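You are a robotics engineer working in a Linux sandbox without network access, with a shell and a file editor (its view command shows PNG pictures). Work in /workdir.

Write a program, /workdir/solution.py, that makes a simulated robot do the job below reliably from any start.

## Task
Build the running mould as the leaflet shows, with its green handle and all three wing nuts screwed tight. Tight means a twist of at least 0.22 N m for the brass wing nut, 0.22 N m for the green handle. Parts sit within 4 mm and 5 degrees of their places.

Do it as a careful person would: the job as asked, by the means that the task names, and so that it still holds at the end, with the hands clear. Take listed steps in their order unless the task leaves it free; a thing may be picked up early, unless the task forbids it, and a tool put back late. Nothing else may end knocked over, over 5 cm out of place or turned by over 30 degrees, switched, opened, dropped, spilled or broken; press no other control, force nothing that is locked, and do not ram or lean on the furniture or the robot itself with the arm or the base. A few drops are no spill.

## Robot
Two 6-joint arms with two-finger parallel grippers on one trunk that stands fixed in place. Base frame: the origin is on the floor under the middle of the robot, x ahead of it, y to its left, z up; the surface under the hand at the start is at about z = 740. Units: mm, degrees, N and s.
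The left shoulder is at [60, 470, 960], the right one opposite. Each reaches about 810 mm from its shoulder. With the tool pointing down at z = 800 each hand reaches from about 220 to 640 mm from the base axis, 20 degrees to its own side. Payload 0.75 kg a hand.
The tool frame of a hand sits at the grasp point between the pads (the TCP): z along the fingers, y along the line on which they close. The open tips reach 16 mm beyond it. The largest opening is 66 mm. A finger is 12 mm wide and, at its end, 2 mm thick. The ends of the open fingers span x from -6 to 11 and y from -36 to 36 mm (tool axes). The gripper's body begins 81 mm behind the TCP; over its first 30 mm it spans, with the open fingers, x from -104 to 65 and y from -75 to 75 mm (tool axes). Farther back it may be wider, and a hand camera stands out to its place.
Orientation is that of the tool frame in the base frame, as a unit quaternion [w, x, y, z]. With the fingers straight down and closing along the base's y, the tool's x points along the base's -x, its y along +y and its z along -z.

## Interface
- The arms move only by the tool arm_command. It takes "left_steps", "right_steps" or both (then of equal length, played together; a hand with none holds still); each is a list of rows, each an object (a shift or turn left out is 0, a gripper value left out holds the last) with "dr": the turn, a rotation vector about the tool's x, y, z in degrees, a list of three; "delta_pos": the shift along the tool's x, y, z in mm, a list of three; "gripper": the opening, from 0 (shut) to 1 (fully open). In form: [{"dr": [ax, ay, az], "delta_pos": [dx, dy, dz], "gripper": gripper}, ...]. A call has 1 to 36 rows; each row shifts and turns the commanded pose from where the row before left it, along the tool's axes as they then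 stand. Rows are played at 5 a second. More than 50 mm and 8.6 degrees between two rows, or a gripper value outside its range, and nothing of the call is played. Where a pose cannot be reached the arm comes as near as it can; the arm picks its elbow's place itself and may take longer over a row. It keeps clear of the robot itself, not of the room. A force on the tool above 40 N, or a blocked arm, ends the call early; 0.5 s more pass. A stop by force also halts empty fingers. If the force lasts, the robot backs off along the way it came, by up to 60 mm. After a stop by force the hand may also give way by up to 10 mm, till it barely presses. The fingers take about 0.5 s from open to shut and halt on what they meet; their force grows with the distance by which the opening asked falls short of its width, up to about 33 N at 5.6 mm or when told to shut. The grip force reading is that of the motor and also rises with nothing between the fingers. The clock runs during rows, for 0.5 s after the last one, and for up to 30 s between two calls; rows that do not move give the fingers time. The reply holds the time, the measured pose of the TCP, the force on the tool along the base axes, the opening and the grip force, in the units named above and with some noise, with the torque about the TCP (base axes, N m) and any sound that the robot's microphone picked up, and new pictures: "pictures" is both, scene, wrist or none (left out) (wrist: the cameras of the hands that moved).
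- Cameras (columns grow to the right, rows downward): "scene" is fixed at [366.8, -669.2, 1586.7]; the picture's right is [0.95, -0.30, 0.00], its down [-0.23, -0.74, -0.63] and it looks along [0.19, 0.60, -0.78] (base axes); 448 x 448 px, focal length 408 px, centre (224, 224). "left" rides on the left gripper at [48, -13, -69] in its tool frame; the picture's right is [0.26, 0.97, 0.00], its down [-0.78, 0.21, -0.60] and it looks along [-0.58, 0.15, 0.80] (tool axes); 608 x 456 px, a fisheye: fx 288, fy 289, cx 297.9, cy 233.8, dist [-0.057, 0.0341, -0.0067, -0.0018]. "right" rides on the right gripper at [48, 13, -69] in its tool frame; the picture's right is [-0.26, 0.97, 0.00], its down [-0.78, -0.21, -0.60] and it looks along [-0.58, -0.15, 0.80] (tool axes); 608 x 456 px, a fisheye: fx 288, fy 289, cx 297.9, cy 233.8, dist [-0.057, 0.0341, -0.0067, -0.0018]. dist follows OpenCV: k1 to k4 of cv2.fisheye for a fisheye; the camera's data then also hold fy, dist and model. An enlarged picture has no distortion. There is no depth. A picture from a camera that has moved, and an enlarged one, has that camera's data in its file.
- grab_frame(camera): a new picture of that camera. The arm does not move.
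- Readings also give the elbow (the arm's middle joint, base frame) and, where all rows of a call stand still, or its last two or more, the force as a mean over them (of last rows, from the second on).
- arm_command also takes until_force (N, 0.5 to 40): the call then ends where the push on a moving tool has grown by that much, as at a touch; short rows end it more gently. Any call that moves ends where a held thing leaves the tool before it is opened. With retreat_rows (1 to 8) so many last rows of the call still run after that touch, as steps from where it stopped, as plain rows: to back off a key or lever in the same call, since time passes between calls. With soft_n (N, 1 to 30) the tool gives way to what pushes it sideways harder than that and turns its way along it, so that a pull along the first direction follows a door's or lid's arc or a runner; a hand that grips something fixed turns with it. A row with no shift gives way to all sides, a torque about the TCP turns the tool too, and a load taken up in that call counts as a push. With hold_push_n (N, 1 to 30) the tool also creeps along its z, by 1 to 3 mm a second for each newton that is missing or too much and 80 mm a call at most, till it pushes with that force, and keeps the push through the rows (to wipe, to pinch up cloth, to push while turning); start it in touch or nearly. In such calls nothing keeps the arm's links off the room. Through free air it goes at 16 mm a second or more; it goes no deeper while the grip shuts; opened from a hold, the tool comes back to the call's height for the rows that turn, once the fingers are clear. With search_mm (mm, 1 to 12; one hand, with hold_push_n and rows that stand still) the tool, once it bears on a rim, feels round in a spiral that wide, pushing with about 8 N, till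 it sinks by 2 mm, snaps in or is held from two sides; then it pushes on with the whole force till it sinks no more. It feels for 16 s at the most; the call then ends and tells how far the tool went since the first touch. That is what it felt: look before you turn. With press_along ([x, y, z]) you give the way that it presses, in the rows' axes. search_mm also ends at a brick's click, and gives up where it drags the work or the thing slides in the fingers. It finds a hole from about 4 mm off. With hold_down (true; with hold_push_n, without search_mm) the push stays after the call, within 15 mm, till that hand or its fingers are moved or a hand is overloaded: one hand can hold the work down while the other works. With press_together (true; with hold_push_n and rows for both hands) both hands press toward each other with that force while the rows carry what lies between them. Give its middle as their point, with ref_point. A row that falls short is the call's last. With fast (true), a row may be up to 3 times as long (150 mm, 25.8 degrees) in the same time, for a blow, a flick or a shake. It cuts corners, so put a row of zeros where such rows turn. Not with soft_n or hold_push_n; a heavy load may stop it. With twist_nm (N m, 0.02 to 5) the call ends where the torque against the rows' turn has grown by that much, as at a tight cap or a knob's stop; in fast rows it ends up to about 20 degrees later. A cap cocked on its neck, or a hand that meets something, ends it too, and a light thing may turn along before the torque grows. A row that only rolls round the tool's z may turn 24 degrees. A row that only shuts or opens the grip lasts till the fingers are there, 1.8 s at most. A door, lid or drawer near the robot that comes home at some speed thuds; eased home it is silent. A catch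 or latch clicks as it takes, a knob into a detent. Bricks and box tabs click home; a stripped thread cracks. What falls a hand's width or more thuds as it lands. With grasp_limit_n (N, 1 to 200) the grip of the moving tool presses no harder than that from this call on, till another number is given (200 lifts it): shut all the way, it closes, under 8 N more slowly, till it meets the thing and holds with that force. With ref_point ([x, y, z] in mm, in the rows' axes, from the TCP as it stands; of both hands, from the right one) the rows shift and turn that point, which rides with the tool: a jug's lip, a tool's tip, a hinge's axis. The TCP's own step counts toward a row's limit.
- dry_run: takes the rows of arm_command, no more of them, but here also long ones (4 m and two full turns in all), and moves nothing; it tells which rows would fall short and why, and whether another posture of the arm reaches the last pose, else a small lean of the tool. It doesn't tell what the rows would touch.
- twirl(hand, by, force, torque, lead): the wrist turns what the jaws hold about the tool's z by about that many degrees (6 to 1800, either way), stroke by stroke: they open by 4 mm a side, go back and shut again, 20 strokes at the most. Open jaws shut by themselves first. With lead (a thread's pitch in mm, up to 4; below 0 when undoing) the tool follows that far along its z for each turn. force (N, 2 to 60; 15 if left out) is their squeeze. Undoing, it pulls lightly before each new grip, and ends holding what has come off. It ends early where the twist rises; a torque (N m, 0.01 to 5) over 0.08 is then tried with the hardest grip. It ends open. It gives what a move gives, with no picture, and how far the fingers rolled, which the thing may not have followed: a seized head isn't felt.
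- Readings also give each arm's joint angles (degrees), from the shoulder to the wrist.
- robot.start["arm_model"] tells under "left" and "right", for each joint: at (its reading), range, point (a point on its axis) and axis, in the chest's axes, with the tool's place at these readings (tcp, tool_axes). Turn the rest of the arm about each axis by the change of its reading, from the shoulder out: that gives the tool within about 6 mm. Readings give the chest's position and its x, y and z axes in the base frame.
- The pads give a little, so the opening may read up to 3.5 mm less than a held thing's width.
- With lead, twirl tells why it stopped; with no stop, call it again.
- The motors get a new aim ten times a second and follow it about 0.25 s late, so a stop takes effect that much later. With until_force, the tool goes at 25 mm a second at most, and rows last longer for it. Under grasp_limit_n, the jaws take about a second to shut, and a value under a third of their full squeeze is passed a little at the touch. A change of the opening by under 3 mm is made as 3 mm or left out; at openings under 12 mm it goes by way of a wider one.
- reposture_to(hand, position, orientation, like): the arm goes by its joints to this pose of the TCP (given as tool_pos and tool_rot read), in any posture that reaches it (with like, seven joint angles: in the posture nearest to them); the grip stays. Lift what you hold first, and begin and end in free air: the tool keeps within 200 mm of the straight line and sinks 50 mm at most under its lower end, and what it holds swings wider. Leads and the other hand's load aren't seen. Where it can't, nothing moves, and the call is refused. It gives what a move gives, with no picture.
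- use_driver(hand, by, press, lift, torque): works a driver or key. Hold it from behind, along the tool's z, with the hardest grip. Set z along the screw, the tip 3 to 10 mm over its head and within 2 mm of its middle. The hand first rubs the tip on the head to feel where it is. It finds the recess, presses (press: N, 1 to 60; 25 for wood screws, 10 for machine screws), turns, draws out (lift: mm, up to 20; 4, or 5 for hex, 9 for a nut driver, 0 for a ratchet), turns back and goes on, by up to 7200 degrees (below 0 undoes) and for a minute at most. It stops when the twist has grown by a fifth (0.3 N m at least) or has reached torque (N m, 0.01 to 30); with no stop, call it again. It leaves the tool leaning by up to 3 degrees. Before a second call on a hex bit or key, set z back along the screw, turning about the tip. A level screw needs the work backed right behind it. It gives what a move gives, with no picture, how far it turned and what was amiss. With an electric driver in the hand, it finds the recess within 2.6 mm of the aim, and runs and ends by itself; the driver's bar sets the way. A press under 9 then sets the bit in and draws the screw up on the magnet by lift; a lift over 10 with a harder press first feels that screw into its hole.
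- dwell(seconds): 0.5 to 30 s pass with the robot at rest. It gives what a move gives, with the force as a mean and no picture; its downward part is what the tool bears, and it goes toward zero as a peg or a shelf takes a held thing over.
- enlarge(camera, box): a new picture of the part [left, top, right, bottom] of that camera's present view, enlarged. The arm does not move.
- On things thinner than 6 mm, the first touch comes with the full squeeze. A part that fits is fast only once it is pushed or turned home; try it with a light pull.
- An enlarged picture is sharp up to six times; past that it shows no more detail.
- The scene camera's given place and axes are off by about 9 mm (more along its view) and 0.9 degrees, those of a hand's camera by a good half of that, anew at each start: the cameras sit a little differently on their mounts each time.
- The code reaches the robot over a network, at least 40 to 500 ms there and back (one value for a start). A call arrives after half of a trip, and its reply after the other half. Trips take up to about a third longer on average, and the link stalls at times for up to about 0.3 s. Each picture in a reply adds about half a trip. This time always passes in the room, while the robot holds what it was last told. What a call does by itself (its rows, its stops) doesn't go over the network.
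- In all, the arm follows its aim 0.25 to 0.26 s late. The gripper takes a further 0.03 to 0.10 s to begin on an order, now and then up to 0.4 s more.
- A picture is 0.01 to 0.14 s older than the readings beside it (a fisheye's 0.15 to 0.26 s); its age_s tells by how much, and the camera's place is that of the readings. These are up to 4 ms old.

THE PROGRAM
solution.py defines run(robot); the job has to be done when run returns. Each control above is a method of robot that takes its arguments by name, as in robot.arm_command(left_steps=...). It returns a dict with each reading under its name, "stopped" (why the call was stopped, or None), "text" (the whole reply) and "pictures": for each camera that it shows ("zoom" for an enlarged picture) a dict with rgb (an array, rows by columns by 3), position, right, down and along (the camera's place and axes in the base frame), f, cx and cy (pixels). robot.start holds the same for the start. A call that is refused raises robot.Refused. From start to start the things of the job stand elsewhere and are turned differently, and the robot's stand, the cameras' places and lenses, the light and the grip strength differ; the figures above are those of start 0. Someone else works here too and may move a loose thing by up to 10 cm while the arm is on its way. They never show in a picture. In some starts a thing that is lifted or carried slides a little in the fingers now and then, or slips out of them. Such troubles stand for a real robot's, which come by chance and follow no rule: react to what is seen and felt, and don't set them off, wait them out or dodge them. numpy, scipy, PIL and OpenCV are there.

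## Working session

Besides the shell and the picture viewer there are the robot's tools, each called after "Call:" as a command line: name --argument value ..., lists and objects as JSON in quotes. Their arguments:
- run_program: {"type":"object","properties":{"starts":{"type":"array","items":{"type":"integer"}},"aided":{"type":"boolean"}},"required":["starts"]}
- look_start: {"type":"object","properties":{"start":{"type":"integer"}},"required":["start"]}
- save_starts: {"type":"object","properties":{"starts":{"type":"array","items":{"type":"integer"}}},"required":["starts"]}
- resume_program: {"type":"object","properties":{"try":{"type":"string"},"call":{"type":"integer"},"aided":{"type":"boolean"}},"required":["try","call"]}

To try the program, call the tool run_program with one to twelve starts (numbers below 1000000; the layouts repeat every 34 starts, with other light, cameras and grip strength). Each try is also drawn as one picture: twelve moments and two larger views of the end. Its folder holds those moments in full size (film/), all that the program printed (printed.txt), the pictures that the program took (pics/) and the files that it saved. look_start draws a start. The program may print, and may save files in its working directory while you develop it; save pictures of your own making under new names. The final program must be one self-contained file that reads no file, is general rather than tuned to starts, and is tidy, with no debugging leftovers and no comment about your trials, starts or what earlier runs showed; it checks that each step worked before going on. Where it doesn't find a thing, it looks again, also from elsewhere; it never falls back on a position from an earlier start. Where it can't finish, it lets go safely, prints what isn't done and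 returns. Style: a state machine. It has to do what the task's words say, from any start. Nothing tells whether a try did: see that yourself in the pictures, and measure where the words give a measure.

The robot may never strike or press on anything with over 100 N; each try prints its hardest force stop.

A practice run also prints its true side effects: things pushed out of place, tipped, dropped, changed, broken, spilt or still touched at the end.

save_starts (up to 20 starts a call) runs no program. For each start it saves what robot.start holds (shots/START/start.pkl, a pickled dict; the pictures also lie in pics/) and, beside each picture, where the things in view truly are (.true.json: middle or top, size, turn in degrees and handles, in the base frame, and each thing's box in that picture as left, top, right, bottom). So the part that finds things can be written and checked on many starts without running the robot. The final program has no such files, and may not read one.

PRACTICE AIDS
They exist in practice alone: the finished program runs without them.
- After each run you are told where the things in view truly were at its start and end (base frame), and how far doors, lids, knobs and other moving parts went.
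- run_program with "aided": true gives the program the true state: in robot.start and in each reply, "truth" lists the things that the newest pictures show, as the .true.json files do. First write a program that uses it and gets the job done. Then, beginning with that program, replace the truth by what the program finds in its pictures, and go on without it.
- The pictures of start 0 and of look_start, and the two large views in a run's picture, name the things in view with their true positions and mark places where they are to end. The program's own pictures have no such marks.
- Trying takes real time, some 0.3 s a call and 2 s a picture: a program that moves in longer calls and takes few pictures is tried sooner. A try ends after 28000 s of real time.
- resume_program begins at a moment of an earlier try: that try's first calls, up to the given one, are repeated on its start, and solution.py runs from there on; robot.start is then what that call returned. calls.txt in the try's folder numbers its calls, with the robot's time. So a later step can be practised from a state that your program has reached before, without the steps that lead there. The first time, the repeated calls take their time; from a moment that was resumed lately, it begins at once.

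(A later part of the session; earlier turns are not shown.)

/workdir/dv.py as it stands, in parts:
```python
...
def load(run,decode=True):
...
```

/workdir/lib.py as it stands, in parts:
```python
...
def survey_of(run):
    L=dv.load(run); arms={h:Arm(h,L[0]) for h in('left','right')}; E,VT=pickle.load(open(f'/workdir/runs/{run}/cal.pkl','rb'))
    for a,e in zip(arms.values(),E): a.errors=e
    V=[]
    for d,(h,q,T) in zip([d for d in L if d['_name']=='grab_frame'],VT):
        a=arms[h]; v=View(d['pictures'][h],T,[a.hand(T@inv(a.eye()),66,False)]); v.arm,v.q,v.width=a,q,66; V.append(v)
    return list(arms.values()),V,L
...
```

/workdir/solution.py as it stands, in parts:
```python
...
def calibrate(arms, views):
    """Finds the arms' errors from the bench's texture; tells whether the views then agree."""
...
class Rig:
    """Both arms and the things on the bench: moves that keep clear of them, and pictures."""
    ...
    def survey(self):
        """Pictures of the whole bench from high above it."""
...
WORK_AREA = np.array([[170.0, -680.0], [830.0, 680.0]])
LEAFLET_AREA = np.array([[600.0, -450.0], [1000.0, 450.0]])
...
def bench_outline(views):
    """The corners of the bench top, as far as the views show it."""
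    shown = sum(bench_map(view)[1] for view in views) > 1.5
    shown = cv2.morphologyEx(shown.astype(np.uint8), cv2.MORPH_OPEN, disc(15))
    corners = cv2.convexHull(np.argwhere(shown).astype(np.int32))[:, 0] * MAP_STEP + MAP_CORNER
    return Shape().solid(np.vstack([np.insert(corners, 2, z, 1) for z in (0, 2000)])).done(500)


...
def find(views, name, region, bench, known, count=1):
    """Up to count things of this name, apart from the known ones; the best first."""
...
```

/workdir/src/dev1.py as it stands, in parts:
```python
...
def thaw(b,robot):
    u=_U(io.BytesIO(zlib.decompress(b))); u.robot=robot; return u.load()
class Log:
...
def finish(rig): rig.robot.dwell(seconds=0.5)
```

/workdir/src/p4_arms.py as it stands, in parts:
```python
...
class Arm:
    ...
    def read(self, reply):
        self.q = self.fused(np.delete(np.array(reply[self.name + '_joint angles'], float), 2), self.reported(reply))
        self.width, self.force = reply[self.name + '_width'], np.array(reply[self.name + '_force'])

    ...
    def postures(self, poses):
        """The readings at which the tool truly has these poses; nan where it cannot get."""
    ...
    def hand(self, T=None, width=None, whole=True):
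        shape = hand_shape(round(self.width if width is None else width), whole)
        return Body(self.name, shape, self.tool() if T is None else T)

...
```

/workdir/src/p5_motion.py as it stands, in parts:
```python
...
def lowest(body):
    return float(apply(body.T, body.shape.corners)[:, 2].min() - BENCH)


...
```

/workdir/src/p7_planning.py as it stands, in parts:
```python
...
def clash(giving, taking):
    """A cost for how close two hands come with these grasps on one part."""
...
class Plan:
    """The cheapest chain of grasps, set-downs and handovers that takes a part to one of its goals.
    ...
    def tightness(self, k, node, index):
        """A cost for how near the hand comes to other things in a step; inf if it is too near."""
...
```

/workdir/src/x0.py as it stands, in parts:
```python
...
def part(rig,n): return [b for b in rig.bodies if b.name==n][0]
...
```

```bash
cd /workdir && cat > t1.py <<'E'
from lib import *
exec(open('src/x0.py').read())
L=dv.load('016_start13',False); rig=thaw(L[-1]['_before'],None); te=part(rig,'template'); st=part(rig,'stock')
print(te.T, lowest(te))
p=Plan(rig,te,[st.T])
for kind in range(4): print(kind,[np.flatnonzero(np.isfinite(p.cost[k][p.kind==kind]).any(0)) for k in (0,1)])
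for k,n,i in np.argwhere(np.isfinite(p.cost[:,:2])):
    g=p.grasps[i]; print(k,n,i,round(p.cost[k,n,i],2),p.tightness(k,n,i),round(lowest(rig.arms[k].hand(p.poses[n]@g.T,g.opening)),1))
for i in range(54,84,2): g=p.grasps[i]; print(i,round(lowest(rig.arms[0].hand(te.T@g.T,g.opening)),1),rig.arms[0].postures(te.T@g.T),np.isfinite([clash(g,h) for h in p.grasps]).sum())
E
python t1.py
```

```text
[[ -0.05   0.99   0.15 548.95]
 [ -0.33  -0.15   0.93 350.69]
 [  0.94  -0.01   0.33 732.66]
 [  0.     0.     0.     1.  ]] -0.39541033322007024
0 [array([54, 55, 56, 57, 60, 61, 64, 65, 66, 67, 70, 71, 76, 77, 80, 81]), array([], dtype=int64)]
1 [array([ 0,  1,  4,  5,  8,  9, 12, 13, 16, 17, 18, 19, 22, 23, 26, 27, 30, 31, 34, 35, 40, 41, 44, 45, 48, 49, 52, 53]), array([ 0,  1,  2,  3,  4,  5,  8,  9, 12, 13, 16, 17, 18, 19, 20, 21, 22, 23, 26, 27, 30, 31, 34, 35, 36, 37, 40, 41, 44, 45, 48, 49, 52, 53])]
2 [array([ 54,  55,  64,  65,  66,  67,  68,  69,  74,  75,  84,  85,  86,  87,  88,  89,  90,  91,  92,  93,  94,  95,  96,  97,  98,  99, 100, 101, 102, 103, 104, 105,
       106, 107, 108, 109, 110, 111, 112, 113]), array([ 54,  55,  64,  65,  66,  67,  68,  69,  74,  75,  84,  85,  86,  87,  88,  89,  90,  91,  92,  93,  94,  95,  96,  97,  98,  99, 100, 101, 102, 103, 104, 105,
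       106, 107, 108, 109, 110, 111, 112, 113])]
3 [array([  0,   1,   2,   3,   4,   5,   6,   7,   8,   9,  10,  11,  12,  13,  14,  15,  16,  17,  18,  19,  20,  21,  22,  23,  24,  25,  26,  27,  28,  29,  30,  31,
        32,  33,  34,  35,  36,  37,  38,  39,  40,  41,  42,  43,  44,  45,  46,  47,  48,  49,  50,  51,  52,  53,  54,  55,  56,  57,  58,  59,  60,  61,  62,  63,
        64,  65,  66,  67,  68,  69,  70,  71,  72,  73,  74,  75,  76,  77,  78,  79,  80,  81,  82,  83,  84,  85,  86,  87,  88,  89,  90,  91,  92,  93,  94,  95,
        96,  97,  98,  99, 100, 101, 102, 103, 104, 105, 106, 107, 108, 109, 110, 111, 112, 113, 114, 115, 116, 117, 118, 119, 120, 121, 122, 123, 124, 125, 126, 127,
       128, 129, 130, 131, 132, 133]), array([  0,   1,   2,   3,   4,   5,   6,   7,   8,   9,  10,  11,  12,  13,  14,  15,  16,  17,  18,  19,  20,  21,  22,  23,  24,  25,  26,  27,  28,  29,  30,  31,
        32,  33,  34,  35,  36,  37,  38,  39,  40,  41,  42,  43,  44,  45,  46,  47,  48,  49,  50,  51,  52,  53,  54,  55,  56,  57,  58,  59,  60,  61,  62,  63,
        64,  65,  66,  67,  68,  69,  70,  71,  72,  73,  74,  75,  76,  77,  78,  79,  80,  81,  82,  83,  84,  85,  86,  87,  88,  89,  90,  91,  92,  93,  94,  95,
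        96,  97,  98,  99, 100, 101, 102, 103, 104, 105, 106, 107, 108, 109, 110, 111, 112, 113, 114, 115, 116, 117, 118, 119, 120, 121, 122, 123, 124, 125, 126, 127,
       128, 129, 130, 131, 132, 133])]
0 0 54 0.03 inf 2.7
0 0 55 0.79 inf 2.7
0 0 56 0.15 inf 1.4
0 0 57 0.46 inf 1.4
0 0 60 1.0 inf 1.0
0 0 61 1.03 inf 1.0
0 0 64 0.49 inf 2.8
0 0 65 1.06 inf 2.8
0 0 66 0.14 inf 1.5
0 0 67 0.55 inf 1.5
0 0 70 0.91 inf 1.2
0 0 71 0.95 inf 1.2
0 0 76 0.14 inf 1.2
0 0 77 0.64 inf 1.2
0 0 80 0.8 inf 0.8
0 0 81 0.84 inf 0.8
0 1 0 0.26 0.05982545957299914 57.9
0 1 1 0.25 0.05982545957299914 57.9
0 1 4 0.32 0.06507256996387079 56.8
0 1 5 0.32 0.06507256996387079 56.8
0 1 8 0.42 0.06497703725795469 56.1
0 1 9 0.42 0.06497703725795469 56.1
0 1 12 0.59 0.04610780957672331 54.4
0 1 13 0.59 1.679014206300547 55.9
0 1 16 0.75 0.6188258616150254 21.4
0 1 17 0.74 inf 51.0
0 1 18 0.06 0.05982545957299914 57.9
0 1 19 0.04 0.05982545957299914 57.9
0 1 22 0.1 0.06763700623622877 56.7
0 1 23 0.1 0.06763700623622877 56.7
0 1 26 0.2 0.0699721332869412 56.0
0 1 27 0.2 0.0699721332869412 56.0
0 1 30 0.37 0.48001804838049006 54.3
0 1 31 0.36 1.9337415143999814 55.9
0 1 34 0.53 inf 21.3
0 1 35 0.52 inf 51.0
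0 1 40 0.32 0.06196375847889331 56.7
0 1 41 0.32 0.06196375847889331 56.7
0 1 44 0.41 0.05904415525915676 56.0
0 1 45 0.41 0.05904415525915676 56.0
0 1 48 0.58 inf 54.3
0 1 49 0.58 inf 55.8
0 1 52 0.74 inf 21.3
0 1 53 0.74 inf 50.9
1 1 0 0.24 0.05982545957299914 57.9
1 1 1 0.24 0.05982545957299914 57.9
1 1 2 0.32 0.0657238229519458 56.8
1 1 3 0.33 0.0657238229519458 56.8
1 1 4 0.32 0.06507256996387079 56.8
1 1 5 0.32 0.06507256996387079 56.8
1 1 8 0.42 0.06497703725795469 56.1
1 1 9 0.42 0.06497703725795469 56.1
1 1 12 0.55 0.04610780957672331 54.4
1 1 13 0.55 1.679014206300547 55.9
1 1 16 0.67 0.6188258616150254 21.4
1 1 17 0.67 inf 51.0
1 1 18 0.02 0.05982545957299914 57.9
1 1 19 0.02 0.05982545957299914 57.9
1 1 20 0.11 0.06319634404033782 56.7
1 1 21 0.15 0.06319634404033782 56.7
1 1 22 0.1 0.06763700623622877 56.7
1 1 23 0.1 0.06763700623622877 56.7
1 1 26 0.2 0.0699721332869412 56.0
1 1 27 0.2 0.0699721332869412 56.0
1 1 30 0.34 0.48001804838049006 54.3
1 1 31 0.33 1.9337415143999814 55.9
1 1 34 0.45 inf 21.3
1 1 35 0.45 inf 51.0
1 1 36 0.25 0.05982545957299914 57.8
1 1 37 0.25 0.05982545957299914 57.8
1 1 40 0.32 0.06196375847889331 56.7
1 1 41 0.32 0.06196375847889331 56.7
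1 1 44 0.42 0.05904415525915676 56.0
1 1 45 0.42 0.05904415525915676 56.0
1 1 48 0.56 inf 54.3
1 1 49 0.56 inf 55.8
1 1 52 0.68 inf 21.3
1 1 53 0.68 inf 50.9
54 2.7 [ 15.28  59.49  50.86 -17.64  71.33  13.04] 11
56 1.4 [ 15.8   45.95  80.79 -30.58  37.75  26.81] 16
58 1.4 [nan nan nan nan nan nan] 4
60 1.0 [ 15.33  41.31  99.46 -88.01  16.61  83.15] 19
62 1.0 [nan nan nan nan nan nan] 0
64 2.8 [ 14.97  66.61  36.42 -17.1   78.13  10.23] 8
66 1.5 [ 15.43  49.47  73.5  -28.27  40.8   23.44] 6
68 1.5 [nan nan nan nan nan nan] 8
70 1.2 [ 14.93  43.87  93.66 -78.83  16.59  73.12] 8
72 1.2 [nan nan nan nan nan nan] 8
74 2.4 [nan nan nan nan nan nan] 14
76 1.2 [ 15.24  53.53  65.24 -26.15  44.38  20.32] 7
78 1.1 [nan nan nan nan nan nan] 20
80 0.8 [ 14.74  46.74  87.41 -69.49  17.26  63.08] 0
82 0.8 [nan nan nan nan nan nan] 20
```

```bash
cd /workdir && cat > src/e8.py <<'E'
def run(robot):
    robot=Log(robot); rig=Rig(robot)
    views=rig.survey(); ok=calibrate(rig.arms,views)
    pickle.dump(([a.errors for a in rig.arms],[(v.arm.name,v.q,v.T) for v in views]),open('cal.pkl','wb'))
    rig.bench=bench_outline(views); s=str(ok)
    for n,c in (('leaflet',1),('stock',1),('slipper',1),('brace',2),('template',1),('rest',1),('handle',1),('nut',3)):
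        F=find(views,n,LEAFLET_AREA if n=='leaflet' else WORK_AREA,rig.bench,rig.bodies,c); rig.bodies+=F
        s+=f' {n[:4]} '+' '.join(f'{b.score:.2f}' for b in F)+(' MISSING' if len(F)<c else '')
    print(s); robot.rig=rig; finish(rig)
E
cat src/p[1-9]*.py src/dev1.py src/e8.py > solution.py
```

```text
(no output)
```

Call:
run_program --starts '[2,4,6,8,10,12,14,15,16,18]' --aided true

```text
start 2: the program ran to its end; ended at 159 s after 71 calls; force stops 0; side effects: none; picture: runs/017_start2/film.png
truly, at the start (base frame, mm): mould slipper middle [444.0, 45.0, 791.0], turned -127.0 degrees; mould stock middle [412.0, 215.0, 791.0], turned -77.0 degrees; zinc template middle [461.0, 485.0, 752.0], turned -55.0 degrees; red brace middle [417.0, -272.0, 746.0], turned 78.0 degrees; red brace middle [259.0, -369.0, 746.0], turned 86.0 degrees; green handle middle [584.0, -313.0, 757.0], turned 69.0 degrees; brass wing nut middle [288.0, -104.0, 748.0], turned 34.0 degrees; brass wing nut middle [603.0, -433.0, 748.0], turned -72.0 degrees; brass wing nut middle [350.0, -393.0, 748.0], turned 94.0 degrees; template rest middle [571.0, 349.0, 781.0], turned -76.0 degrees; leaflet middle [776.0, 17.0, 873.0], turned -86.0 degrees
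truly, at the end (base frame, mm): mould slipper middle [444.0, 45.0, 791.0], turned -127.0 degrees; mould stock middle [412.0, 215.0, 791.0], turned -77.0 degrees; zinc template middle [461.0, 485.0, 752.0], turned -55.0 degrees; red brace middle [417.0, -272.0, 746.0], turned 78.0 degrees; red brace middle [259.0, -369.0, 746.0], turned 86.0 degrees; green handle middle [584.0, -313.0, 757.0], turned 69.0 degrees; brass wing nut middle [288.0, -104.0, 748.0], turned 34.0 degrees; brass wing nut middle [603.0, -433.0, 748.0], turned -72.0 degrees; brass wing nut middle [350.0, -393.0, 748.0], turned 94.0 degrees
True leaf 0.63 stoc 0.82 slip 0.70 brac 0.83 0.80 temp 0.60 rest 0.76 hand 0.44 nut 0.73 0.71 0.69

start 4: the program ran to its end; ended at 161 s after 71 calls; force stops 0; side effects: none; picture: runs/017_start4/film.png
truly, at the start (base frame, mm): mould slipper middle [526.0, -266.0, 791.0], turned 1.0 degrees; mould stock middle [414.0, 195.0, 791.0], turned -98.0 degrees; zinc template middle [556.0, 410.0, 744.0], turned -113.0 degrees; red brace middle [406.0, -102.0, 746.0], turned -100.0 degrees; red brace middle [535.0, 17.0, 746.0], turned 64.0 degrees; green handle middle [489.0, -527.0, 757.0], turned -25.0 degrees; brass wing nut middle [443.0, -348.0, 748.0], turned 163.0 degrees; brass wing nut middle [782.0, -396.0, 748.0], turned -5.0 degrees; brass wing nut middle [525.0, -163.0, 748.0], turned -39.0 degrees; template rest middle [488.0, 300.0, 781.0], turned -90.0 degrees
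truly, at the end (base frame, mm): mould slipper middle [526.0, -266.0, 791.0], turned 1.0 degrees; mould stock middle [414.0, 195.0, 791.0], turned -98.0 degrees; zinc template middle [556.0, 410.0, 744.0], turned -113.0 degrees; red brace middle [406.0, -102.0, 746.0], turned -100.0 degrees; red brace middle [535.0, 17.0, 746.0], turned 64.0 degrees; green handle middle [489.0, -527.0, 757.0], turned -25.0 degrees; brass wing nut middle [443.0, -348.0, 748.0], turned 163.0 degrees; brass wing nut middle [782.0, -396.0, 748.0], turned -5.0 degrees; brass wing nut middle [525.0, -163.0, 748.0], turned -39.0 degrees
True leaf 0.71 stoc 0.85 slip 0.72 brac 0.85 0.84 temp 0.64 rest 0.77 hand 0.48 nut 0.78 0.75 0.65

start 6: the program did not end by itself; ended at 127 s after 70 calls; force stops 0; side effects: none; picture: runs/017_start6/film.png
truly, at the start (base frame, mm): mould slipper middle [535.0, 0.0, 791.0], turned -33.0 degrees; mould stock middle [586.0, 239.0, 791.0], turned -109.0 degrees; zinc template middle [454.0, 182.0, 744.0], turned -98.0 degrees; red brace middle [679.0, -314.0, 746.0], turned -81.0 degrees; red brace middle [480.0, -204.0, 746.0], turned 2.0 degrees; green handle middle [551.0, -424.0, 757.0], turned -122.0 degrees; brass wing nut middle [418.0, -343.0, 748.0], turned 139.0 degrees; brass wing nut middle [372.0, -112.0, 748.0], turned 62.0 degrees; brass wing nut middle [546.0, -148.0, 748.0], turned -159.0 degrees; template rest middle [488.0, 350.0, 781.0], turned -90.0 degrees
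truly, at the end (base frame, mm): mould slipper middle [535.0, 0.0, 791.0], turned -33.0 degrees; mould stock middle [586.0, 239.0, 791.0], turned -109.0 degrees; zinc template middle [454.0, 182.0, 744.0], turned -98.0 degrees; red brace middle [679.0, -314.0, 746.0], turned -81.0 degrees; red brace middle [480.0, -204.0, 746.0], turned 2.0 degrees; green handle middle [551.0, -424.0, 757.0], turned -122.0 degrees; brass wing nut middle [418.0, -343.0, 748.0], turned 139.0 degrees; brass wing nut middle [372.0, -112.0, 748.0], turned 62.0 degrees; brass wing nut middle [546.0, -148.0, 748.0], turned -159.0 degrees

start 8: the program ran to its end; ended at 165 s after 71 calls; force stops 0; side effects: none; picture: runs/017_start8/film.png
truly, at the start (base frame, mm): mould slipper middle [429.0, 26.0, 791.0], turned -3.0 degrees; mould stock middle [406.0, 275.0, 791.0], turned -75.0 degrees; zinc template middle [578.0, 372.0, 752.0], turned -74.0 degrees; red brace middle [245.0, -174.0, 746.0], turned 73.0 degrees; red brace middle [425.0, -292.0, 746.0], turned -173.0 degrees; green handle middle [370.0, -456.0, 757.0], turned -171.0 degrees; brass wing nut middle [380.0, -174.0, 748.0], turned 20.0 degrees; brass wing nut middle [226.0, -388.0, 748.0], turned -108.0 degrees; brass wing nut middle [448.0, -368.0, 748.0], turned 110.0 degrees; template rest middle [385.0, 390.0, 781.0], turned -78.0 degrees; leaflet middle [759.0, 24.0, 873.0], turned -90.0 degrees
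truly, at the end (base frame, mm): mould slipper middle [429.0, 26.0, 791.0], turned -3.0 degrees; mould stock middle [406.0, 275.0, 791.0], turned -75.0 degrees; zinc template middle [578.0, 372.0, 752.0], turned -74.0 degrees; red brace middle [245.0, -174.0, 746.0], turned 73.0 degrees; red brace middle [425.0, -292.0, 746.0], turned -173.0 degrees; green handle middle [370.0, -456.0, 757.0], turned -171.0 degrees; brass wing nut middle [380.0, -174.0, 748.0], turned 20.0 degrees; brass wing nut middle [226.0, -388.0, 748.0], turned -108.0 degrees; brass wing nut middle [448.0, -368.0, 748.0], turned 110.0 degrees; template rest middle [385.0, 390.0, 781.0], turned -78.0 degrees
True leaf 0.65 stoc 0.73 slip 0.66 brac 0.79 0.73 temp 0.63 rest 0.72 hand 0.44 nut 0.70 0.66 0.63

start 10: the program ran to its end; ended at 165 s after 71 calls; force stops 0; side effects: none; picture: runs/017_start10/film.png
truly, at the start (base frame, mm): mould slipper middle [514.0, -24.0, 791.0], turned 149.0 degrees; mould stock middle [455.0, 151.0, 791.0], turned -98.0 degrees; zinc template middle [534.0, 405.0, 784.0], turned 18.0 degrees; red brace middle [336.0, -31.0, 746.0], turned 103.0 degrees; red brace middle [525.0, -459.0, 746.0], turned -88.0 degrees; green handle middle [386.0, -239.0, 757.0], turned -77.0 degrees; brass wing nut middle [309.0, -432.0, 748.0], turned 93.0 degrees; brass wing nut middle [742.0, -287.0, 748.0], turned 30.0 degrees; brass wing nut middle [409.0, -316.0, 748.0], turned -72.0 degrees; template rest middle [497.0, 361.0, 781.0], turned -109.0 degrees; leaflet middle [780.0, -26.0, 873.0], turned -95.0 degrees
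truly, at the end (base frame, mm): mould slipper middle [514.0, -24.0, 791.0], turned 149.0 degrees; mould stock middle [455.0, 151.0, 791.0], turned -98.0 degrees; zinc template middle [534.0, 405.0, 784.0], turned 18.0 degrees; red brace middle [336.0, -31.0, 746.0], turned 103.0 degrees; red brace middle [525.0, -459.0, 746.0], turned -88.0 degrees; green handle middle [386.0, -239.0, 757.0], turned -77.0 degrees; brass wing nut middle [309.0, -432.0, 748.0], turned 93.0 degrees; brass wing nut middle [742.0, -287.0, 748.0], turned 30.0 degrees; brass wing nut middle [409.0, -316.0, 748.0], turned -72.0 degrees
True leaf 0.63 stoc 0.87 slip 0.76 brac 0.87 0.83 temp 0.79 rest 0.77 hand 0.46 nut 0.78 0.75 0.68

start 12: the program ran to its end; ended at 169 s after 71 calls; force stops 0; side effects: none; picture: runs/017_start12/film.png
truly, at the start (base frame, mm): mould slipper middle [521.0, 88.0, 791.0], turned 17.0 degrees; mould stock middle [506.0, 200.0, 791.0], turned -91.0 degrees; zinc template middle [512.0, 388.0, 783.0], turned -30.0 degrees; red brace middle [392.0, -102.0, 746.0], turned -124.0 degrees; red brace middle [378.0, -391.0, 746.0], turned -84.0 degrees; green handle middle [589.0, -265.0, 757.0], turned 100.0 degrees; brass wing nut middle [310.0, -279.0, 748.0], turned 180.0 degrees; brass wing nut middle [275.0, -441.0, 748.0], turned -4.0 degrees; brass wing nut middle [501.0, -274.0, 748.0], turned 144.0 degrees; template rest middle [459.0, 332.0, 781.0], turned -95.0 degrees
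truly, at the end (base frame, mm): mould slipper middle [521.0, 88.0, 791.0], turned 17.0 degrees; mould stock middle [506.0, 200.0, 791.0], turned -91.0 degrees; zinc template middle [512.0, 388.0, 783.0], turned -30.0 degrees; red brace middle [392.0, -102.0, 746.0], turned -124.0 degrees; red brace middle [378.0, -391.0, 746.0], turned -84.0 degrees; green handle middle [589.0, -265.0, 757.0], turned 100.0 degrees; brass wing nut middle [310.0, -279.0, 748.0], turned 180.0 degrees; brass wing nut middle [275.0, -441.0, 748.0], turned -4.0 degrees; brass wing nut middle [501.0, -274.0, 748.0], turned 144.0 degrees; template rest middle [459.0, 332.0, 781.0], turned -95.0 degrees
True leaf 0.61 stoc 0.70 slip 0.71 brac 0.78 0.78 temp 0.58 rest 0.75 hand 0.44 nut 0.69 0.66 0.65

start 14: the program ran to its end; ended at 155 s after 71 calls; force stops 0; side effects: none; picture: runs/017_start14/film.png
truly, at the start (base frame, mm): mould slipper middle [440.0, 43.0, 791.0], turned -173.0 degrees; mould stock middle [432.0, 160.0, 791.0], turned -98.0 degrees; zinc template middle [350.0, 431.0, 744.0], turned -93.0 degrees; red brace middle [470.0, -325.0, 746.0], turned -180.0 degrees; red brace middle [250.0, -136.0, 746.0], turned -92.0 degrees; green handle middle [348.0, -52.0, 757.0], turned -17.0 degrees; brass wing nut middle [447.0, -235.0, 748.0], turned -89.0 degrees; brass wing nut middle [486.0, -503.0, 748.0], turned 156.0 degrees; brass wing nut middle [559.0, -194.0, 748.0], turned 72.0 degrees; template rest middle [388.0, 350.0, 781.0], turned -90.0 degrees; leaflet middle [748.0, -58.0, 873.0], turned -93.0 degrees
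truly, at the end (base frame, mm): mould slipper middle [440.0, 43.0, 791.0], turned -173.0 degrees; mould stock middle [432.0, 160.0, 791.0], turned -98.0 degrees; zinc template middle [350.0, 431.0, 744.0], turned -93.0 degrees; red brace middle [470.0, -325.0, 746.0], turned -180.0 degrees; red brace middle [250.0, -136.0, 746.0], turned -92.0 degrees; green handle middle [348.0, -52.0, 757.0], turned -17.0 degrees; brass wing nut middle [447.0, -235.0, 748.0], turned -89.0 degrees; brass wing nut middle [486.0, -503.0, 748.0], turned 156.0 degrees; brass wing nut middle [559.0, -194.0, 748.0], turned 72.0 degrees; template rest middle [388.0, 350.0, 781.0], turned -90.0 degrees
True leaf 0.69 stoc 0.86 slip 0.73 brac 0.88 0.83 temp 0.62 rest 0.77 hand 0.49 nut 0.77 0.76 0.73

start 15: the program ran to its end; ended at 184 s after 71 calls; force stops 0; side effects: none; picture: runs/017_start15/film.png
truly, at the start (base frame, mm): mould slipper middle [542.0, 156.0, 791.0], turned 119.0 degrees; mould stock middle [429.0, 347.0, 791.0], turned -86.0 degrees; zinc template middle [494.0, 551.0, 744.0], turned -109.0 degrees; red brace middle [358.0, -371.0, 746.0], turned -128.0 degrees; red brace middle [290.0, 60.0, 746.0], turned -113.0 degrees; green handle middle [465.0, -126.0, 757.0], turned 6.0 degrees; brass wing nut middle [438.0, -240.0, 748.0], turned 174.0 degrees; brass wing nut middle [621.0, -111.0, 748.0], turned 89.0 degrees; brass wing nut middle [420.0, 1.0, 748.0], turned 106.0 degrees; template rest middle [437.0, 450.0, 781.0], turned -90.0 degrees
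truly, at the end (base frame, mm): mould slipper middle [542.0, 156.0, 791.0], turned 119.0 degrees; mould stock middle [429.0, 347.0, 791.0], turned -86.0 degrees; zinc template middle [494.0, 551.0, 744.0], turned -109.0 degrees; red brace middle [358.0, -371.0, 746.0], turned -128.0 degrees; red brace middle [290.0, 60.0, 746.0], turned -113.0 degrees; green handle middle [465.0, -126.0, 757.0], turned 6.0 degrees; brass wing nut middle [438.0, -240.0, 748.0], turned 174.0 degrees; brass wing nut middle [621.0, -111.0, 748.0], turned 89.0 degrees; brass wing nut middle [420.0, 1.0, 748.0], turned 106.0 degrees; template rest middle [437.0, 450.0, 781.0], turned -90.0 degrees
True leaf 0.68 stoc 0.85 slip 0.73 brac 0.83 0.80 temp 0.62 rest 0.76 hand 0.47 nut 0.77 0.75 0.74

start 16: the program ran to its end; ended at 181 s after 71 calls; force stops 0; side effects: none; picture: runs/017_start16/film.png
truly, at the start (base frame, mm): mould slipper middle [515.0, 81.0, 791.0], turned 1.0 degrees; mould stock middle [494.0, 254.0, 791.0], turned -108.0 degrees; zinc template middle [440.0, 503.0, 744.0], turned -86.0 degrees; red brace middle [623.0, -72.0, 746.0], turned 69.0 degrees; red brace middle [566.0, -250.0, 746.0], turned -29.0 degrees; green handle middle [401.0, -64.0, 757.0], turned -65.0 degrees; brass wing nut middle [717.0, -245.0, 748.0], turned 42.0 degrees; brass wing nut middle [378.0, -245.0, 748.0], turned 113.0 degrees; brass wing nut middle [373.0, -316.0, 748.0], turned -88.0 degrees; template rest middle [492.0, 397.0, 781.0], turned -120.0 degrees
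truly, at the end (base frame, mm): mould slipper middle [515.0, 81.0, 791.0], turned 1.0 degrees; mould stock middle [494.0, 254.0, 791.0], turned -108.0 degrees; zinc template middle [440.0, 503.0, 744.0], turned -86.0 degrees; red brace middle [623.0, -72.0, 746.0], turned 69.0 degrees; red brace middle [566.0, -250.0, 746.0], turned -29.0 degrees; green handle middle [401.0, -64.0, 757.0], turned -65.0 degrees; brass wing nut middle [717.0, -245.0, 748.0], turned 42.0 degrees; brass wing nut middle [378.0, -245.0, 748.0], turned 113.0 degrees; brass wing nut middle [373.0, -316.0, 748.0], turned -88.0 degrees; template rest middle [492.0, 397.0, 781.0], turned -120.0 degrees
True leaf 0.65 stoc 0.80 slip 0.71 brac 0.87 0.80 temp 0.58 rest 0.76 hand 0.45 nut 0.76 0.76 0.69

start 18: the program did not end by itself; ended at 124 s after 70 calls; force stops 0; side effects: none; picture: runs/017_start18/film.png
truly, at the start (base frame, mm): mould slipper middle [495.0, -4.0, 791.0], turned -104.0 degrees; mould stock middle [462.0, 187.0, 791.0], turned -99.0 degrees; zinc template middle [478.0, 549.0, 752.0], turned -119.0 degrees; red brace middle [376.0, -63.0, 746.0], turned 82.0 degrees; red brace middle [522.0, -269.0, 746.0], turned 84.0 degrees; green handle middle [672.0, -332.0, 757.0], turned -48.0 degrees; brass wing nut middle [581.0, -315.0, 748.0], turned -132.0 degrees; brass wing nut middle [388.0, -248.0, 748.0], turned 100.0 degrees; brass wing nut middle [388.0, -346.0, 748.0], turned -27.0 degrees
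truly, at the end (base frame, mm): mould slipper middle [495.0, -4.0, 791.0], turned -104.0 degrees; mould stock middle [462.0, 187.0, 791.0], turned -99.0 degrees; zinc template middle [478.0, 549.0, 752.0], turned -119.0 degrees; red brace middle [376.0, -63.0, 746.0], turned 82.0 degrees; red brace middle [522.0, -269.0, 746.0], turned 84.0 degrees; green handle middle [672.0, -332.0, 757.0], turned -48.0 degrees; brass wing nut middle [581.0, -315.0, 748.0], turned -132.0 degrees; brass wing nut middle [388.0, -248.0, 748.0], turned 100.0 degrees; brass wing nut middle [388.0, -346.0, 748.0], turned -27.0 degrees; template rest middle [404.0, 402.0, 781.0], turned -116.0 degrees
```

Call:
run_program --starts '[19,21,22,23,25,26,28,29,31,32]' --aided true

```text
start 19: the program ran to its end; ended at 165 s after 71 calls; force stops 0; side effects: none; picture: runs/018_start19/film.png
truly, at the start (base frame, mm): mould slipper middle [487.0, 86.0, 791.0], turned -171.0 degrees; mould stock middle [377.0, 186.0, 791.0], turned -81.0 degrees; zinc template middle [619.0, 284.0, 775.0], turned 85.0 degrees; red brace middle [442.0, -228.0, 746.0], turned 153.0 degrees; red brace middle [304.0, -25.0, 746.0], turned 87.0 degrees; green handle middle [675.0, -326.0, 757.0], turned 157.0 degrees; brass wing nut middle [357.0, -52.0, 748.0], turned 75.0 degrees; brass wing nut middle [600.0, -37.0, 748.0], turned -28.0 degrees; brass wing nut middle [409.0, -392.0, 748.0], turned 90.0 degrees; template rest middle [548.0, 385.0, 781.0], turned -78.0 degrees; leaflet middle [776.0, 54.0, 873.0], turned -87.0 degrees
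truly, at the end (base frame, mm): mould slipper middle [487.0, 86.0, 791.0], turned -171.0 degrees; mould stock middle [377.0, 186.0, 791.0], turned -81.0 degrees; zinc template middle [619.0, 284.0, 775.0], turned 85.0 degrees; red brace middle [442.0, -228.0, 746.0], turned 153.0 degrees; red brace middle [304.0, -25.0, 746.0], turned 87.0 degrees; green handle middle [675.0, -326.0, 757.0], turned 157.0 degrees; brass wing nut middle [357.0, -52.0, 748.0], turned 75.0 degrees; brass wing nut middle [600.0, -37.0, 748.0], turned -28.0 degrees; brass wing nut middle [409.0, -392.0, 748.0], turned 90.0 degrees
True leaf 0.60 stoc 0.86 slip 0.75 brac 0.83 0.81 temp 0.63 rest 0.79 hand 0.45 nut 0.79 0.77 0.71

start 21: the program ran to its end; ended at 165 s after 71 calls; force stops 0; side effects: none; picture: runs/018_start21/film.png
truly, at the start (base frame, mm): mould slipper middle [578.0, -63.0, 791.0], turned -102.0 degrees; mould stock middle [482.0, 128.0, 791.0], turned -87.0 degrees; zinc template middle [443.0, 428.0, 748.0], turned -119.0 degrees; red brace middle [341.0, -112.0, 746.0], turned -127.0 degrees; red brace middle [489.0, -300.0, 746.0], turned -31.0 degrees; green handle middle [336.0, -340.0, 757.0], turned -82.0 degrees; brass wing nut middle [257.0, -455.0, 748.0], turned 104.0 degrees; brass wing nut middle [553.0, -407.0, 748.0], turned -117.0 degrees; brass wing nut middle [539.0, -468.0, 748.0], turned -152.0 degrees; template rest middle [469.0, 312.0, 781.0], turned -65.0 degrees
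truly, at the end (base frame, mm): mould slipper middle [578.0, -63.0, 791.0], turned -102.0 degrees; mould stock middle [482.0, 128.0, 791.0], turned -87.0 degrees; zinc template middle [443.0, 428.0, 748.0], turned -119.0 degrees; red brace middle [341.0, -112.0, 746.0], turned -127.0 degrees; red brace middle [489.0, -300.0, 746.0], turned -31.0 degrees; green handle middle [336.0, -340.0, 757.0], turned -82.0 degrees; brass wing nut middle [257.0, -455.0, 748.0], turned 104.0 degrees; brass wing nut middle [553.0, -407.0, 748.0], turned -117.0 degrees; brass wing nut middle [539.0, -468.0, 748.0], turned -152.0 degrees
True leaf 0.65 stoc 0.83 slip 0.72 brac 0.85 0.78 temp 0.58 rest 0.79 hand 0.48 nut 0.72 0.71 0.68

start 22: the program ran to its end; ended at 156 s after 71 calls; force stops 0; side effects: none; picture: runs/018_start22/film.png
truly, at the start (base frame, mm): mould slipper middle [322.0, -175.0, 791.0], turned 94.0 degrees; mould stock middle [585.0, 89.0, 791.0], turned -66.0 degrees; zinc template middle [565.0, 261.0, 789.0], turned -52.0 degrees; red brace middle [405.0, -418.0, 746.0], turned 152.0 degrees; red brace middle [603.0, -84.0, 746.0], turned 51.0 degrees; green handle middle [619.0, -391.0, 757.0], turned 148.0 degrees; brass wing nut middle [531.0, -221.0, 748.0], turned -38.0 degrees; brass wing nut middle [493.0, -301.0, 748.0], turned -149.0 degrees; brass wing nut middle [647.0, -264.0, 748.0], turned 130.0 degrees; template rest middle [566.0, 262.0, 781.0], turned -52.0 degrees
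truly, at the end (base frame, mm): mould slipper middle [322.0, -175.0, 791.0], turned 94.0 degrees; mould stock middle [585.0, 89.0, 791.0], turned -66.0 degrees; zinc template middle [565.0, 261.0, 789.0], turned -52.0 degrees; red brace middle [405.0, -418.0, 746.0], turned 152.0 degrees; red brace middle [603.0, -84.0, 746.0], turned 51.0 degrees; green handle middle [619.0, -391.0, 757.0], turned 148.0 degrees; brass wing nut middle [531.0, -221.0, 748.0], turned -38.0 degrees; brass wing nut middle [493.0, -301.0, 748.0], turned -149.0 degrees; brass wing nut middle [647.0, -264.0, 748.0], turned 130.0 degrees
True leaf 0.79 stoc 0.83 slip 0.71 brac 0.85 0.80 temp 0.77 rest 0.73 hand 0.47 nut 0.77 0.77 0.75

start 23: the program ran to its end; ended at 156 s after 71 calls; force stops 0; side effects: none; picture: runs/018_start23/film.png
truly, at the start (base frame, mm): mould slipper middle [429.0, 30.0, 791.0], turned -70.0 degrees; mould stock middle [424.0, 222.0, 791.0], turned -87.0 degrees; zinc template middle [506.0, 464.0, 744.0], turned -92.0 degrees; red brace middle [606.0, 56.0, 746.0], turned 64.0 degrees; red brace middle [494.0, -287.0, 746.0], turned -157.0 degrees; green handle middle [534.0, -162.0, 757.0], turned 40.0 degrees; brass wing nut middle [411.0, -159.0, 748.0], turned 79.0 degrees; brass wing nut middle [306.0, -276.0, 748.0], turned 120.0 degrees; brass wing nut middle [602.0, -80.0, 748.0], turned -31.0 degrees; template rest middle [488.0, 350.0, 781.0], turned -90.0 degrees
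truly, at the end (base frame, mm): mould slipper middle [429.0, 30.0, 791.0], turned -70.0 degrees; mould stock middle [424.0, 222.0, 791.0], turned -87.0 degrees; zinc template middle [506.0, 464.0, 744.0], turned -92.0 degrees; red brace middle [606.0, 56.0, 746.0], turned 64.0 degrees; red brace middle [494.0, -287.0, 746.0], turned -157.0 degrees; green handle middle [534.0, -162.0, 757.0], turned 40.0 degrees; brass wing nut middle [411.0, -159.0, 748.0], turned 79.0 degrees; brass wing nut middle [306.0, -276.0, 748.0], turned 120.0 degrees; brass wing nut middle [602.0, -80.0, 748.0], turned -31.0 degrees
True leaf 0.69 stoc 0.83 slip 0.74 brac 0.80 0.77 temp 0.64 rest 0.81 hand 0.44 nut 0.77 0.72 0.70

start 25: the program ran to its end; ended at 158 s after 71 calls; force stops 0; side effects: none; picture: runs/018_start25/film.png
truly, at the start (base frame, mm): mould slipper middle [470.0, -7.0, 791.0], turned -28.0 degrees; mould stock middle [519.0, 141.0, 791.0], turned -104.0 degrees; zinc template middle [398.0, 373.0, 783.0], turned -33.0 degrees; red brace middle [447.0, -196.0, 746.0], turned -37.0 degrees; red brace middle [335.0, -437.0, 746.0], turned -53.0 degrees; green handle middle [595.0, -163.0, 757.0], turned 156.0 degrees; brass wing nut middle [669.0, -350.0, 748.0], turned -159.0 degrees; brass wing nut middle [461.0, -402.0, 748.0], turned -44.0 degrees; brass wing nut middle [275.0, -207.0, 748.0], turned -34.0 degrees; template rest middle [363.0, 315.0, 781.0], turned -100.0 degrees; leaflet middle [768.0, -80.0, 873.0], turned -96.0 degrees
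truly, at the end (base frame, mm): mould slipper middle [470.0, -7.0, 791.0], turned -28.0 degrees; mould stock middle [519.0, 141.0, 791.0], turned -104.0 degrees; zinc template middle [398.0, 373.0, 783.0], turned -33.0 degrees; red brace middle [447.0, -196.0, 746.0], turned -37.0 degrees; red brace middle [335.0, -437.0, 746.0], turned -53.0 degrees; green handle middle [595.0, -163.0, 757.0], turned 156.0 degrees; brass wing nut middle [669.0, -350.0, 748.0], turned -159.0 degrees; brass wing nut middle [461.0, -402.0, 748.0], turned -44.0 degrees; brass wing nut middle [275.0, -207.0, 748.0], turned -34.0 degrees; template rest middle [363.0, 315.0, 781.0], turned -100.0 degrees
True leaf 0.69 stoc 0.82 slip 0.74 brac 0.88 0.86 temp  MISSING rest 0.65 hand 0.41 nut 0.79 0.78 0.77

start 26: the program ran to its end; ended at 158 s after 71 calls; force stops 0; side effects: none; picture: runs/018_start26/film.png
truly, at the start (base frame, mm): mould slipper middle [437.0, -67.0, 791.0], turned 122.0 degrees; mould stock middle [517.0, 100.0, 791.0], turned -93.0 degrees; zinc template middle [476.0, 317.0, 785.0], turned -94.0 degrees; red brace middle [691.0, -446.0, 746.0], turned -88.0 degrees; red brace middle [498.0, -456.0, 746.0], turned -64.0 degrees; green handle middle [485.0, -254.0, 757.0], turned 81.0 degrees; brass wing nut middle [386.0, -238.0, 748.0], turned 123.0 degrees; brass wing nut middle [333.0, -421.0, 748.0], turned 173.0 degrees; brass wing nut middle [614.0, -161.0, 748.0], turned -74.0 degrees; template rest middle [567.0, 310.0, 781.0], turned -94.0 degrees
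truly, at the end (base frame, mm): mould slipper middle [437.0, -67.0, 791.0], turned 122.0 degrees; mould stock middle [517.0, 100.0, 791.0], turned -93.0 degrees; zinc template middle [476.0, 317.0, 785.0], turned -94.0 degrees; red brace middle [691.0, -446.0, 746.0], turned -88.0 degrees; red brace middle [498.0, -456.0, 746.0], turned -64.0 degrees; green handle middle [485.0, -254.0, 757.0], turned 81.0 degrees; brass wing nut middle [386.0, -238.0, 748.0], turned 123.0 degrees; brass wing nut middle [333.0, -421.0, 748.0], turned 173.0 degrees; brass wing nut middle [614.0, -161.0, 748.0], turned -74.0 degrees
True leaf 0.71 stoc 0.80 slip 0.75 brac 0.88 0.81 temp  MISSING rest 0.53 hand 0.47 nut 0.79 0.75 0.75

start 28: the program ran to its end; ended at 176 s after 71 calls; force stops 0; side effects: none; picture: runs/018_start28/film.png
truly, at the start (base frame, mm): mould slipper middle [386.0, 15.0, 791.0], turned 160.0 degrees; mould stock middle [543.0, 128.0, 791.0], turned -90.0 degrees; zinc template middle [395.0, 190.0, 744.0], turned 102.0 degrees; red brace middle [505.0, -190.0, 746.0], turned 111.0 degrees; red brace middle [507.0, -489.0, 746.0], turned -162.0 degrees; green handle middle [627.0, -236.0, 757.0], turned 97.0 degrees; brass wing nut middle [337.0, -296.0, 748.0], turned 116.0 degrees; brass wing nut middle [657.0, -337.0, 748.0], turned -140.0 degrees; brass wing nut middle [396.0, -299.0, 748.0], turned 55.0 degrees; template rest middle [401.0, 281.0, 781.0], turned -64.0 degrees; leaflet middle [781.0, -17.0, 873.0], turned -88.0 degrees
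truly, at the end (base frame, mm): mould slipper middle [386.0, 15.0, 791.0], turned 160.0 degrees; mould stock middle [543.0, 128.0, 791.0], turned -90.0 degrees; zinc template middle [395.0, 190.0, 744.0], turned 102.0 degrees; red brace middle [505.0, -190.0, 746.0], turned 111.0 degrees; red brace middle [507.0, -489.0, 746.0], turned -162.0 degrees; green handle middle [627.0, -236.0, 757.0], turned 97.0 degrees; brass wing nut middle [337.0, -296.0, 748.0], turned 116.0 degrees; brass wing nut middle [657.0, -337.0, 748.0], turned -140.0 degrees; brass wing nut middle [396.0, -299.0, 748.0], turned 55.0 degrees; template rest middle [401.0, 281.0, 781.0], turned -64.0 degrees
True leaf 0.62 stoc 0.82 slip 0.72 brac 0.82 0.80 temp 0.56 rest 0.74 hand 0.44 nut 0.75 0.75 0.74

start 29: the program ran to its end; ended at 172 s after 71 calls; force stops 0; side effects: none; picture: runs/018_start29/film.png
truly, at the start (base frame, mm): mould slipper middle [527.0, 140.0, 791.0], turned 15.0 degrees; mould stock middle [535.0, 279.0, 791.0], turned -82.0 degrees; zinc template middle [490.0, 354.0, 750.0], turned -89.0 degrees; red brace middle [587.0, -368.0, 746.0], turned 23.0 degrees; red brace middle [483.0, -266.0, 746.0], turned 5.0 degrees; green handle middle [645.0, -224.0, 757.0], turned 97.0 degrees; brass wing nut middle [336.0, 40.0, 748.0], turned 42.0 degrees; brass wing nut middle [502.0, -26.0, 748.0], turned 126.0 degrees; brass wing nut middle [414.0, -24.0, 748.0], turned -148.0 degrees; template rest middle [487.0, 403.0, 781.0], turned -89.0 degrees
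truly, at the end (base frame, mm): mould slipper middle [527.0, 140.0, 791.0], turned 15.0 degrees; mould stock middle [535.0, 279.0, 791.0], turned -82.0 degrees; zinc template middle [490.0, 354.0, 750.0], turned -89.0 degrees; red brace middle [587.0, -368.0, 746.0], turned 23.0 degrees; red brace middle [483.0, -266.0, 746.0], turned 5.0 degrees; green handle middle [645.0, -224.0, 757.0], turned 97.0 degrees; brass wing nut middle [336.0, 40.0, 748.0], turned 42.0 degrees; brass wing nut middle [502.0, -26.0, 748.0], turned 126.0 degrees; brass wing nut middle [414.0, -24.0, 748.0], turned -148.0 degrees; template rest middle [487.0, 403.0, 781.0], turned -89.0 degrees
True leaf 0.64 stoc 0.77 slip 0.69 brac 0.79 0.75 temp 0.43 rest 0.71 hand 0.45 nut 0.78 0.75 0.70

start 31: the program did not end by itself; ended at 155 s after 70 calls; force stops 0; side effects: none; picture: runs/018_start31/film.png
truly, at the start (base frame, mm): mould slipper middle [452.0, 268.0, 791.0], turned 87.0 degrees; mould stock middle [435.0, 461.0, 791.0], turned -77.0 degrees; zinc template middle [644.0, 348.0, 744.0], turned -170.0 degrees; red brace middle [485.0, 8.0, 746.0], turned -97.0 degrees; red brace middle [372.0, -10.0, 746.0], turned -108.0 degrees; green handle middle [649.0, -55.0, 757.0], turned -74.0 degrees; brass wing nut middle [446.0, -203.0, 748.0], turned 57.0 degrees; brass wing nut middle [588.0, -34.0, 748.0], turned -47.0 degrees; brass wing nut middle [526.0, -182.0, 748.0], turned 74.0 degrees; template rest middle [488.0, 550.0, 781.0], turned -90.0 degrees; leaflet middle [808.0, 209.0, 873.0], turned -89.0 degrees
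truly, at the end (base frame, mm): mould slipper middle [452.0, 268.0, 791.0], turned 87.0 degrees; mould stock middle [435.0, 461.0, 791.0], turned -77.0 degrees; zinc template middle [644.0, 348.0, 744.0], turned -170.0 degrees; red brace middle [485.0, 8.0, 746.0], turned -97.0 degrees; red brace middle [372.0, -10.0, 746.0], turned -108.0 degrees; green handle middle [649.0, -55.0, 757.0], turned -74.0 degrees; brass wing nut middle [446.0, -203.0, 748.0], turned 57.0 degrees; brass wing nut middle [588.0, -34.0, 748.0], turned -47.0 degrees; brass wing nut middle [526.0, -182.0, 748.0], turned 74.0 degrees; template rest middle [488.0, 550.0, 781.0], turned -90.0 degrees

start 32: the program ran to its end; ended at 159 s after 71 calls; force stops 0; side effects: none; picture: runs/018_start32/film.png
truly, at the start (base frame, mm): mould slipper middle [505.0, -218.0, 791.0], turned -23.0 degrees; mould stock middle [526.0, 181.0, 791.0], turned -100.0 degrees; zinc template middle [371.0, 220.0, 744.0], turned -86.0 degrees; red brace middle [418.0, 3.0, 746.0], turned -115.0 degrees; red brace middle [372.0, -448.0, 746.0], turned 131.0 degrees; green handle middle [684.0, -506.0, 757.0], turned 7.0 degrees; brass wing nut middle [587.0, -371.0, 748.0], turned 11.0 degrees; brass wing nut middle [520.0, 10.0, 748.0], turned -49.0 degrees; brass wing nut middle [517.0, -513.0, 748.0], turned 80.0 degrees; template rest middle [417.0, 305.0, 781.0], turned -85.0 degrees; leaflet middle [760.0, -110.0, 873.0], turned -86.0 degrees
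truly, at the end (base frame, mm): mould slipper middle [505.0, -218.0, 791.0], turned -23.0 degrees; mould stock middle [526.0, 181.0, 791.0], turned -100.0 degrees; zinc template middle [371.0, 220.0, 744.0], turned -86.0 degrees; red brace middle [418.0, 3.0, 746.0], turned -115.0 degrees; red brace middle [372.0, -448.0, 746.0], turned 131.0 degrees; green handle middle [684.0, -506.0, 757.0], turned 7.0 degrees; brass wing nut middle [587.0, -371.0, 748.0], turned 11.0 degrees; brass wing nut middle [520.0, 10.0, 748.0], turned -49.0 degrees; brass wing nut middle [517.0, -513.0, 748.0], turned 80.0 degrees; template rest middle [417.0, 305.0, 781.0], turned -85.0 degrees
True leaf 0.65 stoc 0.77 slip 0.71 brac 0.83 0.79 temp 0.45 rest 0.75 hand 0.54 nut 0.75 0.69 0.67
```

```bash
cd /workdir; for r in 017_start6 017_start18 018_start31; do ls -la runs/$r | head -12; cat runs/$r/printed.txt; done; dmesg 2>/dev/null | tail -5; cat /sys/fs/cgroup/memory.events 2>/dev/null; cat /sys/fs/cgroup/memory.max; free -m; df -h /workdir | tail -1
```

```text
total 10636
drwxr-xr-x  4 agent agent    4096 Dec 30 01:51 .
drwxr-xr-x 52 agent agent    4096 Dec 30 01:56 ..
-rw-r--r--  1 agent agent    5795 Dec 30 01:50 cal.pkl
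-rw-r--r--  1 agent agent    1520 Jan  1  1970 calls.txt
drwxr-xr-x  2 agent agent    4096 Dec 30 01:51 film
-rw-r--r--  1 agent agent 1141912 Jan  1  1970 film.png
-rw-r--r--  1 agent agent 9645195 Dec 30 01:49 log.pkl
drwxr-xr-x  2 agent agent    4096 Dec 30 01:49 pics
-rw-r--r--  1 agent agent       0 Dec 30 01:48 printed.txt
-rw-r--r--  1 agent agent   71386 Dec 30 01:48 solution.py
total 11652
drwxr-xr-x  4 agent agent     4096 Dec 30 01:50 .
drwxr-xr-x 52 agent agent     4096 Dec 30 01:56 ..
-rw-r--r--  1 agent agent     5795 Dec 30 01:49 cal.pkl
-rw-r--r--  1 agent agent     1520 Jan  1  1970 calls.txt
drwxr-xr-x  2 agent agent     4096 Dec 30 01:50 film
-rw-r--r--  1 agent agent  1164546 Jan  1  1970 film.png
-rw-r--r--  1 agent agent 10660020 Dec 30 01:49 log.pkl
drwxr-xr-x  2 agent agent     4096 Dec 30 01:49 pics
-rw-r--r--  1 agent agent        0 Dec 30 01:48 printed.txt
-rw-r--r--  1 agent agent    71386 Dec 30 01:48 solution.py
total 9796
drwxr-xr-x  4 agent agent    4096 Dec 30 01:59 .
drwxr-xr-x 52 agent agent    4096 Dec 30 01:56 ..
-rw-r--r--  1 agent agent    5795 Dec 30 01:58 cal.pkl
-rw-r--r--  1 agent agent    1532 Jan  1  1970 calls.txt
drwxr-xr-x  2 agent agent    4096 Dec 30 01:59 film
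-rw-r--r--  1 agent agent 1101633 Jan  1  1970 film.png
-rw-r--r--  1 agent agent 8822582 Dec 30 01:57 log.pkl
drwxr-xr-x  2 agent agent    4096 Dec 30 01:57 pics
-rw-r--r--  1 agent agent       0 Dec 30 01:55 printed.txt
-rw-r--r--  1 agent agent   71386 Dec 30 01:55 solution.py
               total        used        free      shared  buff/cache   available
Mem:            3984         349        3448          13         406        3634
Swap:              0           0           0
/dev/vda        252G  2.6G   79G   4% /cat: /sys/fs/cgroup/memory.max: No such file or directory
```

```bash
cd /workdir && export OMP_NUM_THREADS=1 OPENBLAS_NUM_THREADS=1; cat > t1.py <<'E'
from lib import *
import resource
def m(t): print(t,resource.getrusage(0).ru_maxrss//1024,'MB',round(time.process_time()))
m('start'); A,V,L=survey_of('017_start6'); m('loaded'); 
BE=bench_outline(V); m('outline'); K=[]
for n,c in (('leaflet',1),('stock',1),('slipper',1),('brace',2),('template',1),('rest',1),('handle',1),('nut',3)):
    F=find(V,n,LEAFLET_AREA if n=='leaflet' else WORK_AREA,BE,K,c); K+=F; m(n+str([round(b.score,2) for b in F]))
E
python t1.py
```

```text
start 82 MB 0
loaded 106 MB 1
outline 149 MB 2
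leaflet[0.74] 303 MB 5
stock[0.76] 540 MB 11
slipper[0.74] 550 MB 18
brace[0.85, 0.83] 550 MB 21
template[0.59] 550 MB 34
rest[0.78] 553 MB 40
handle[0.47] 567 MB 46
nut[0.77, 0.74, 0.71] 567 MB 51
```

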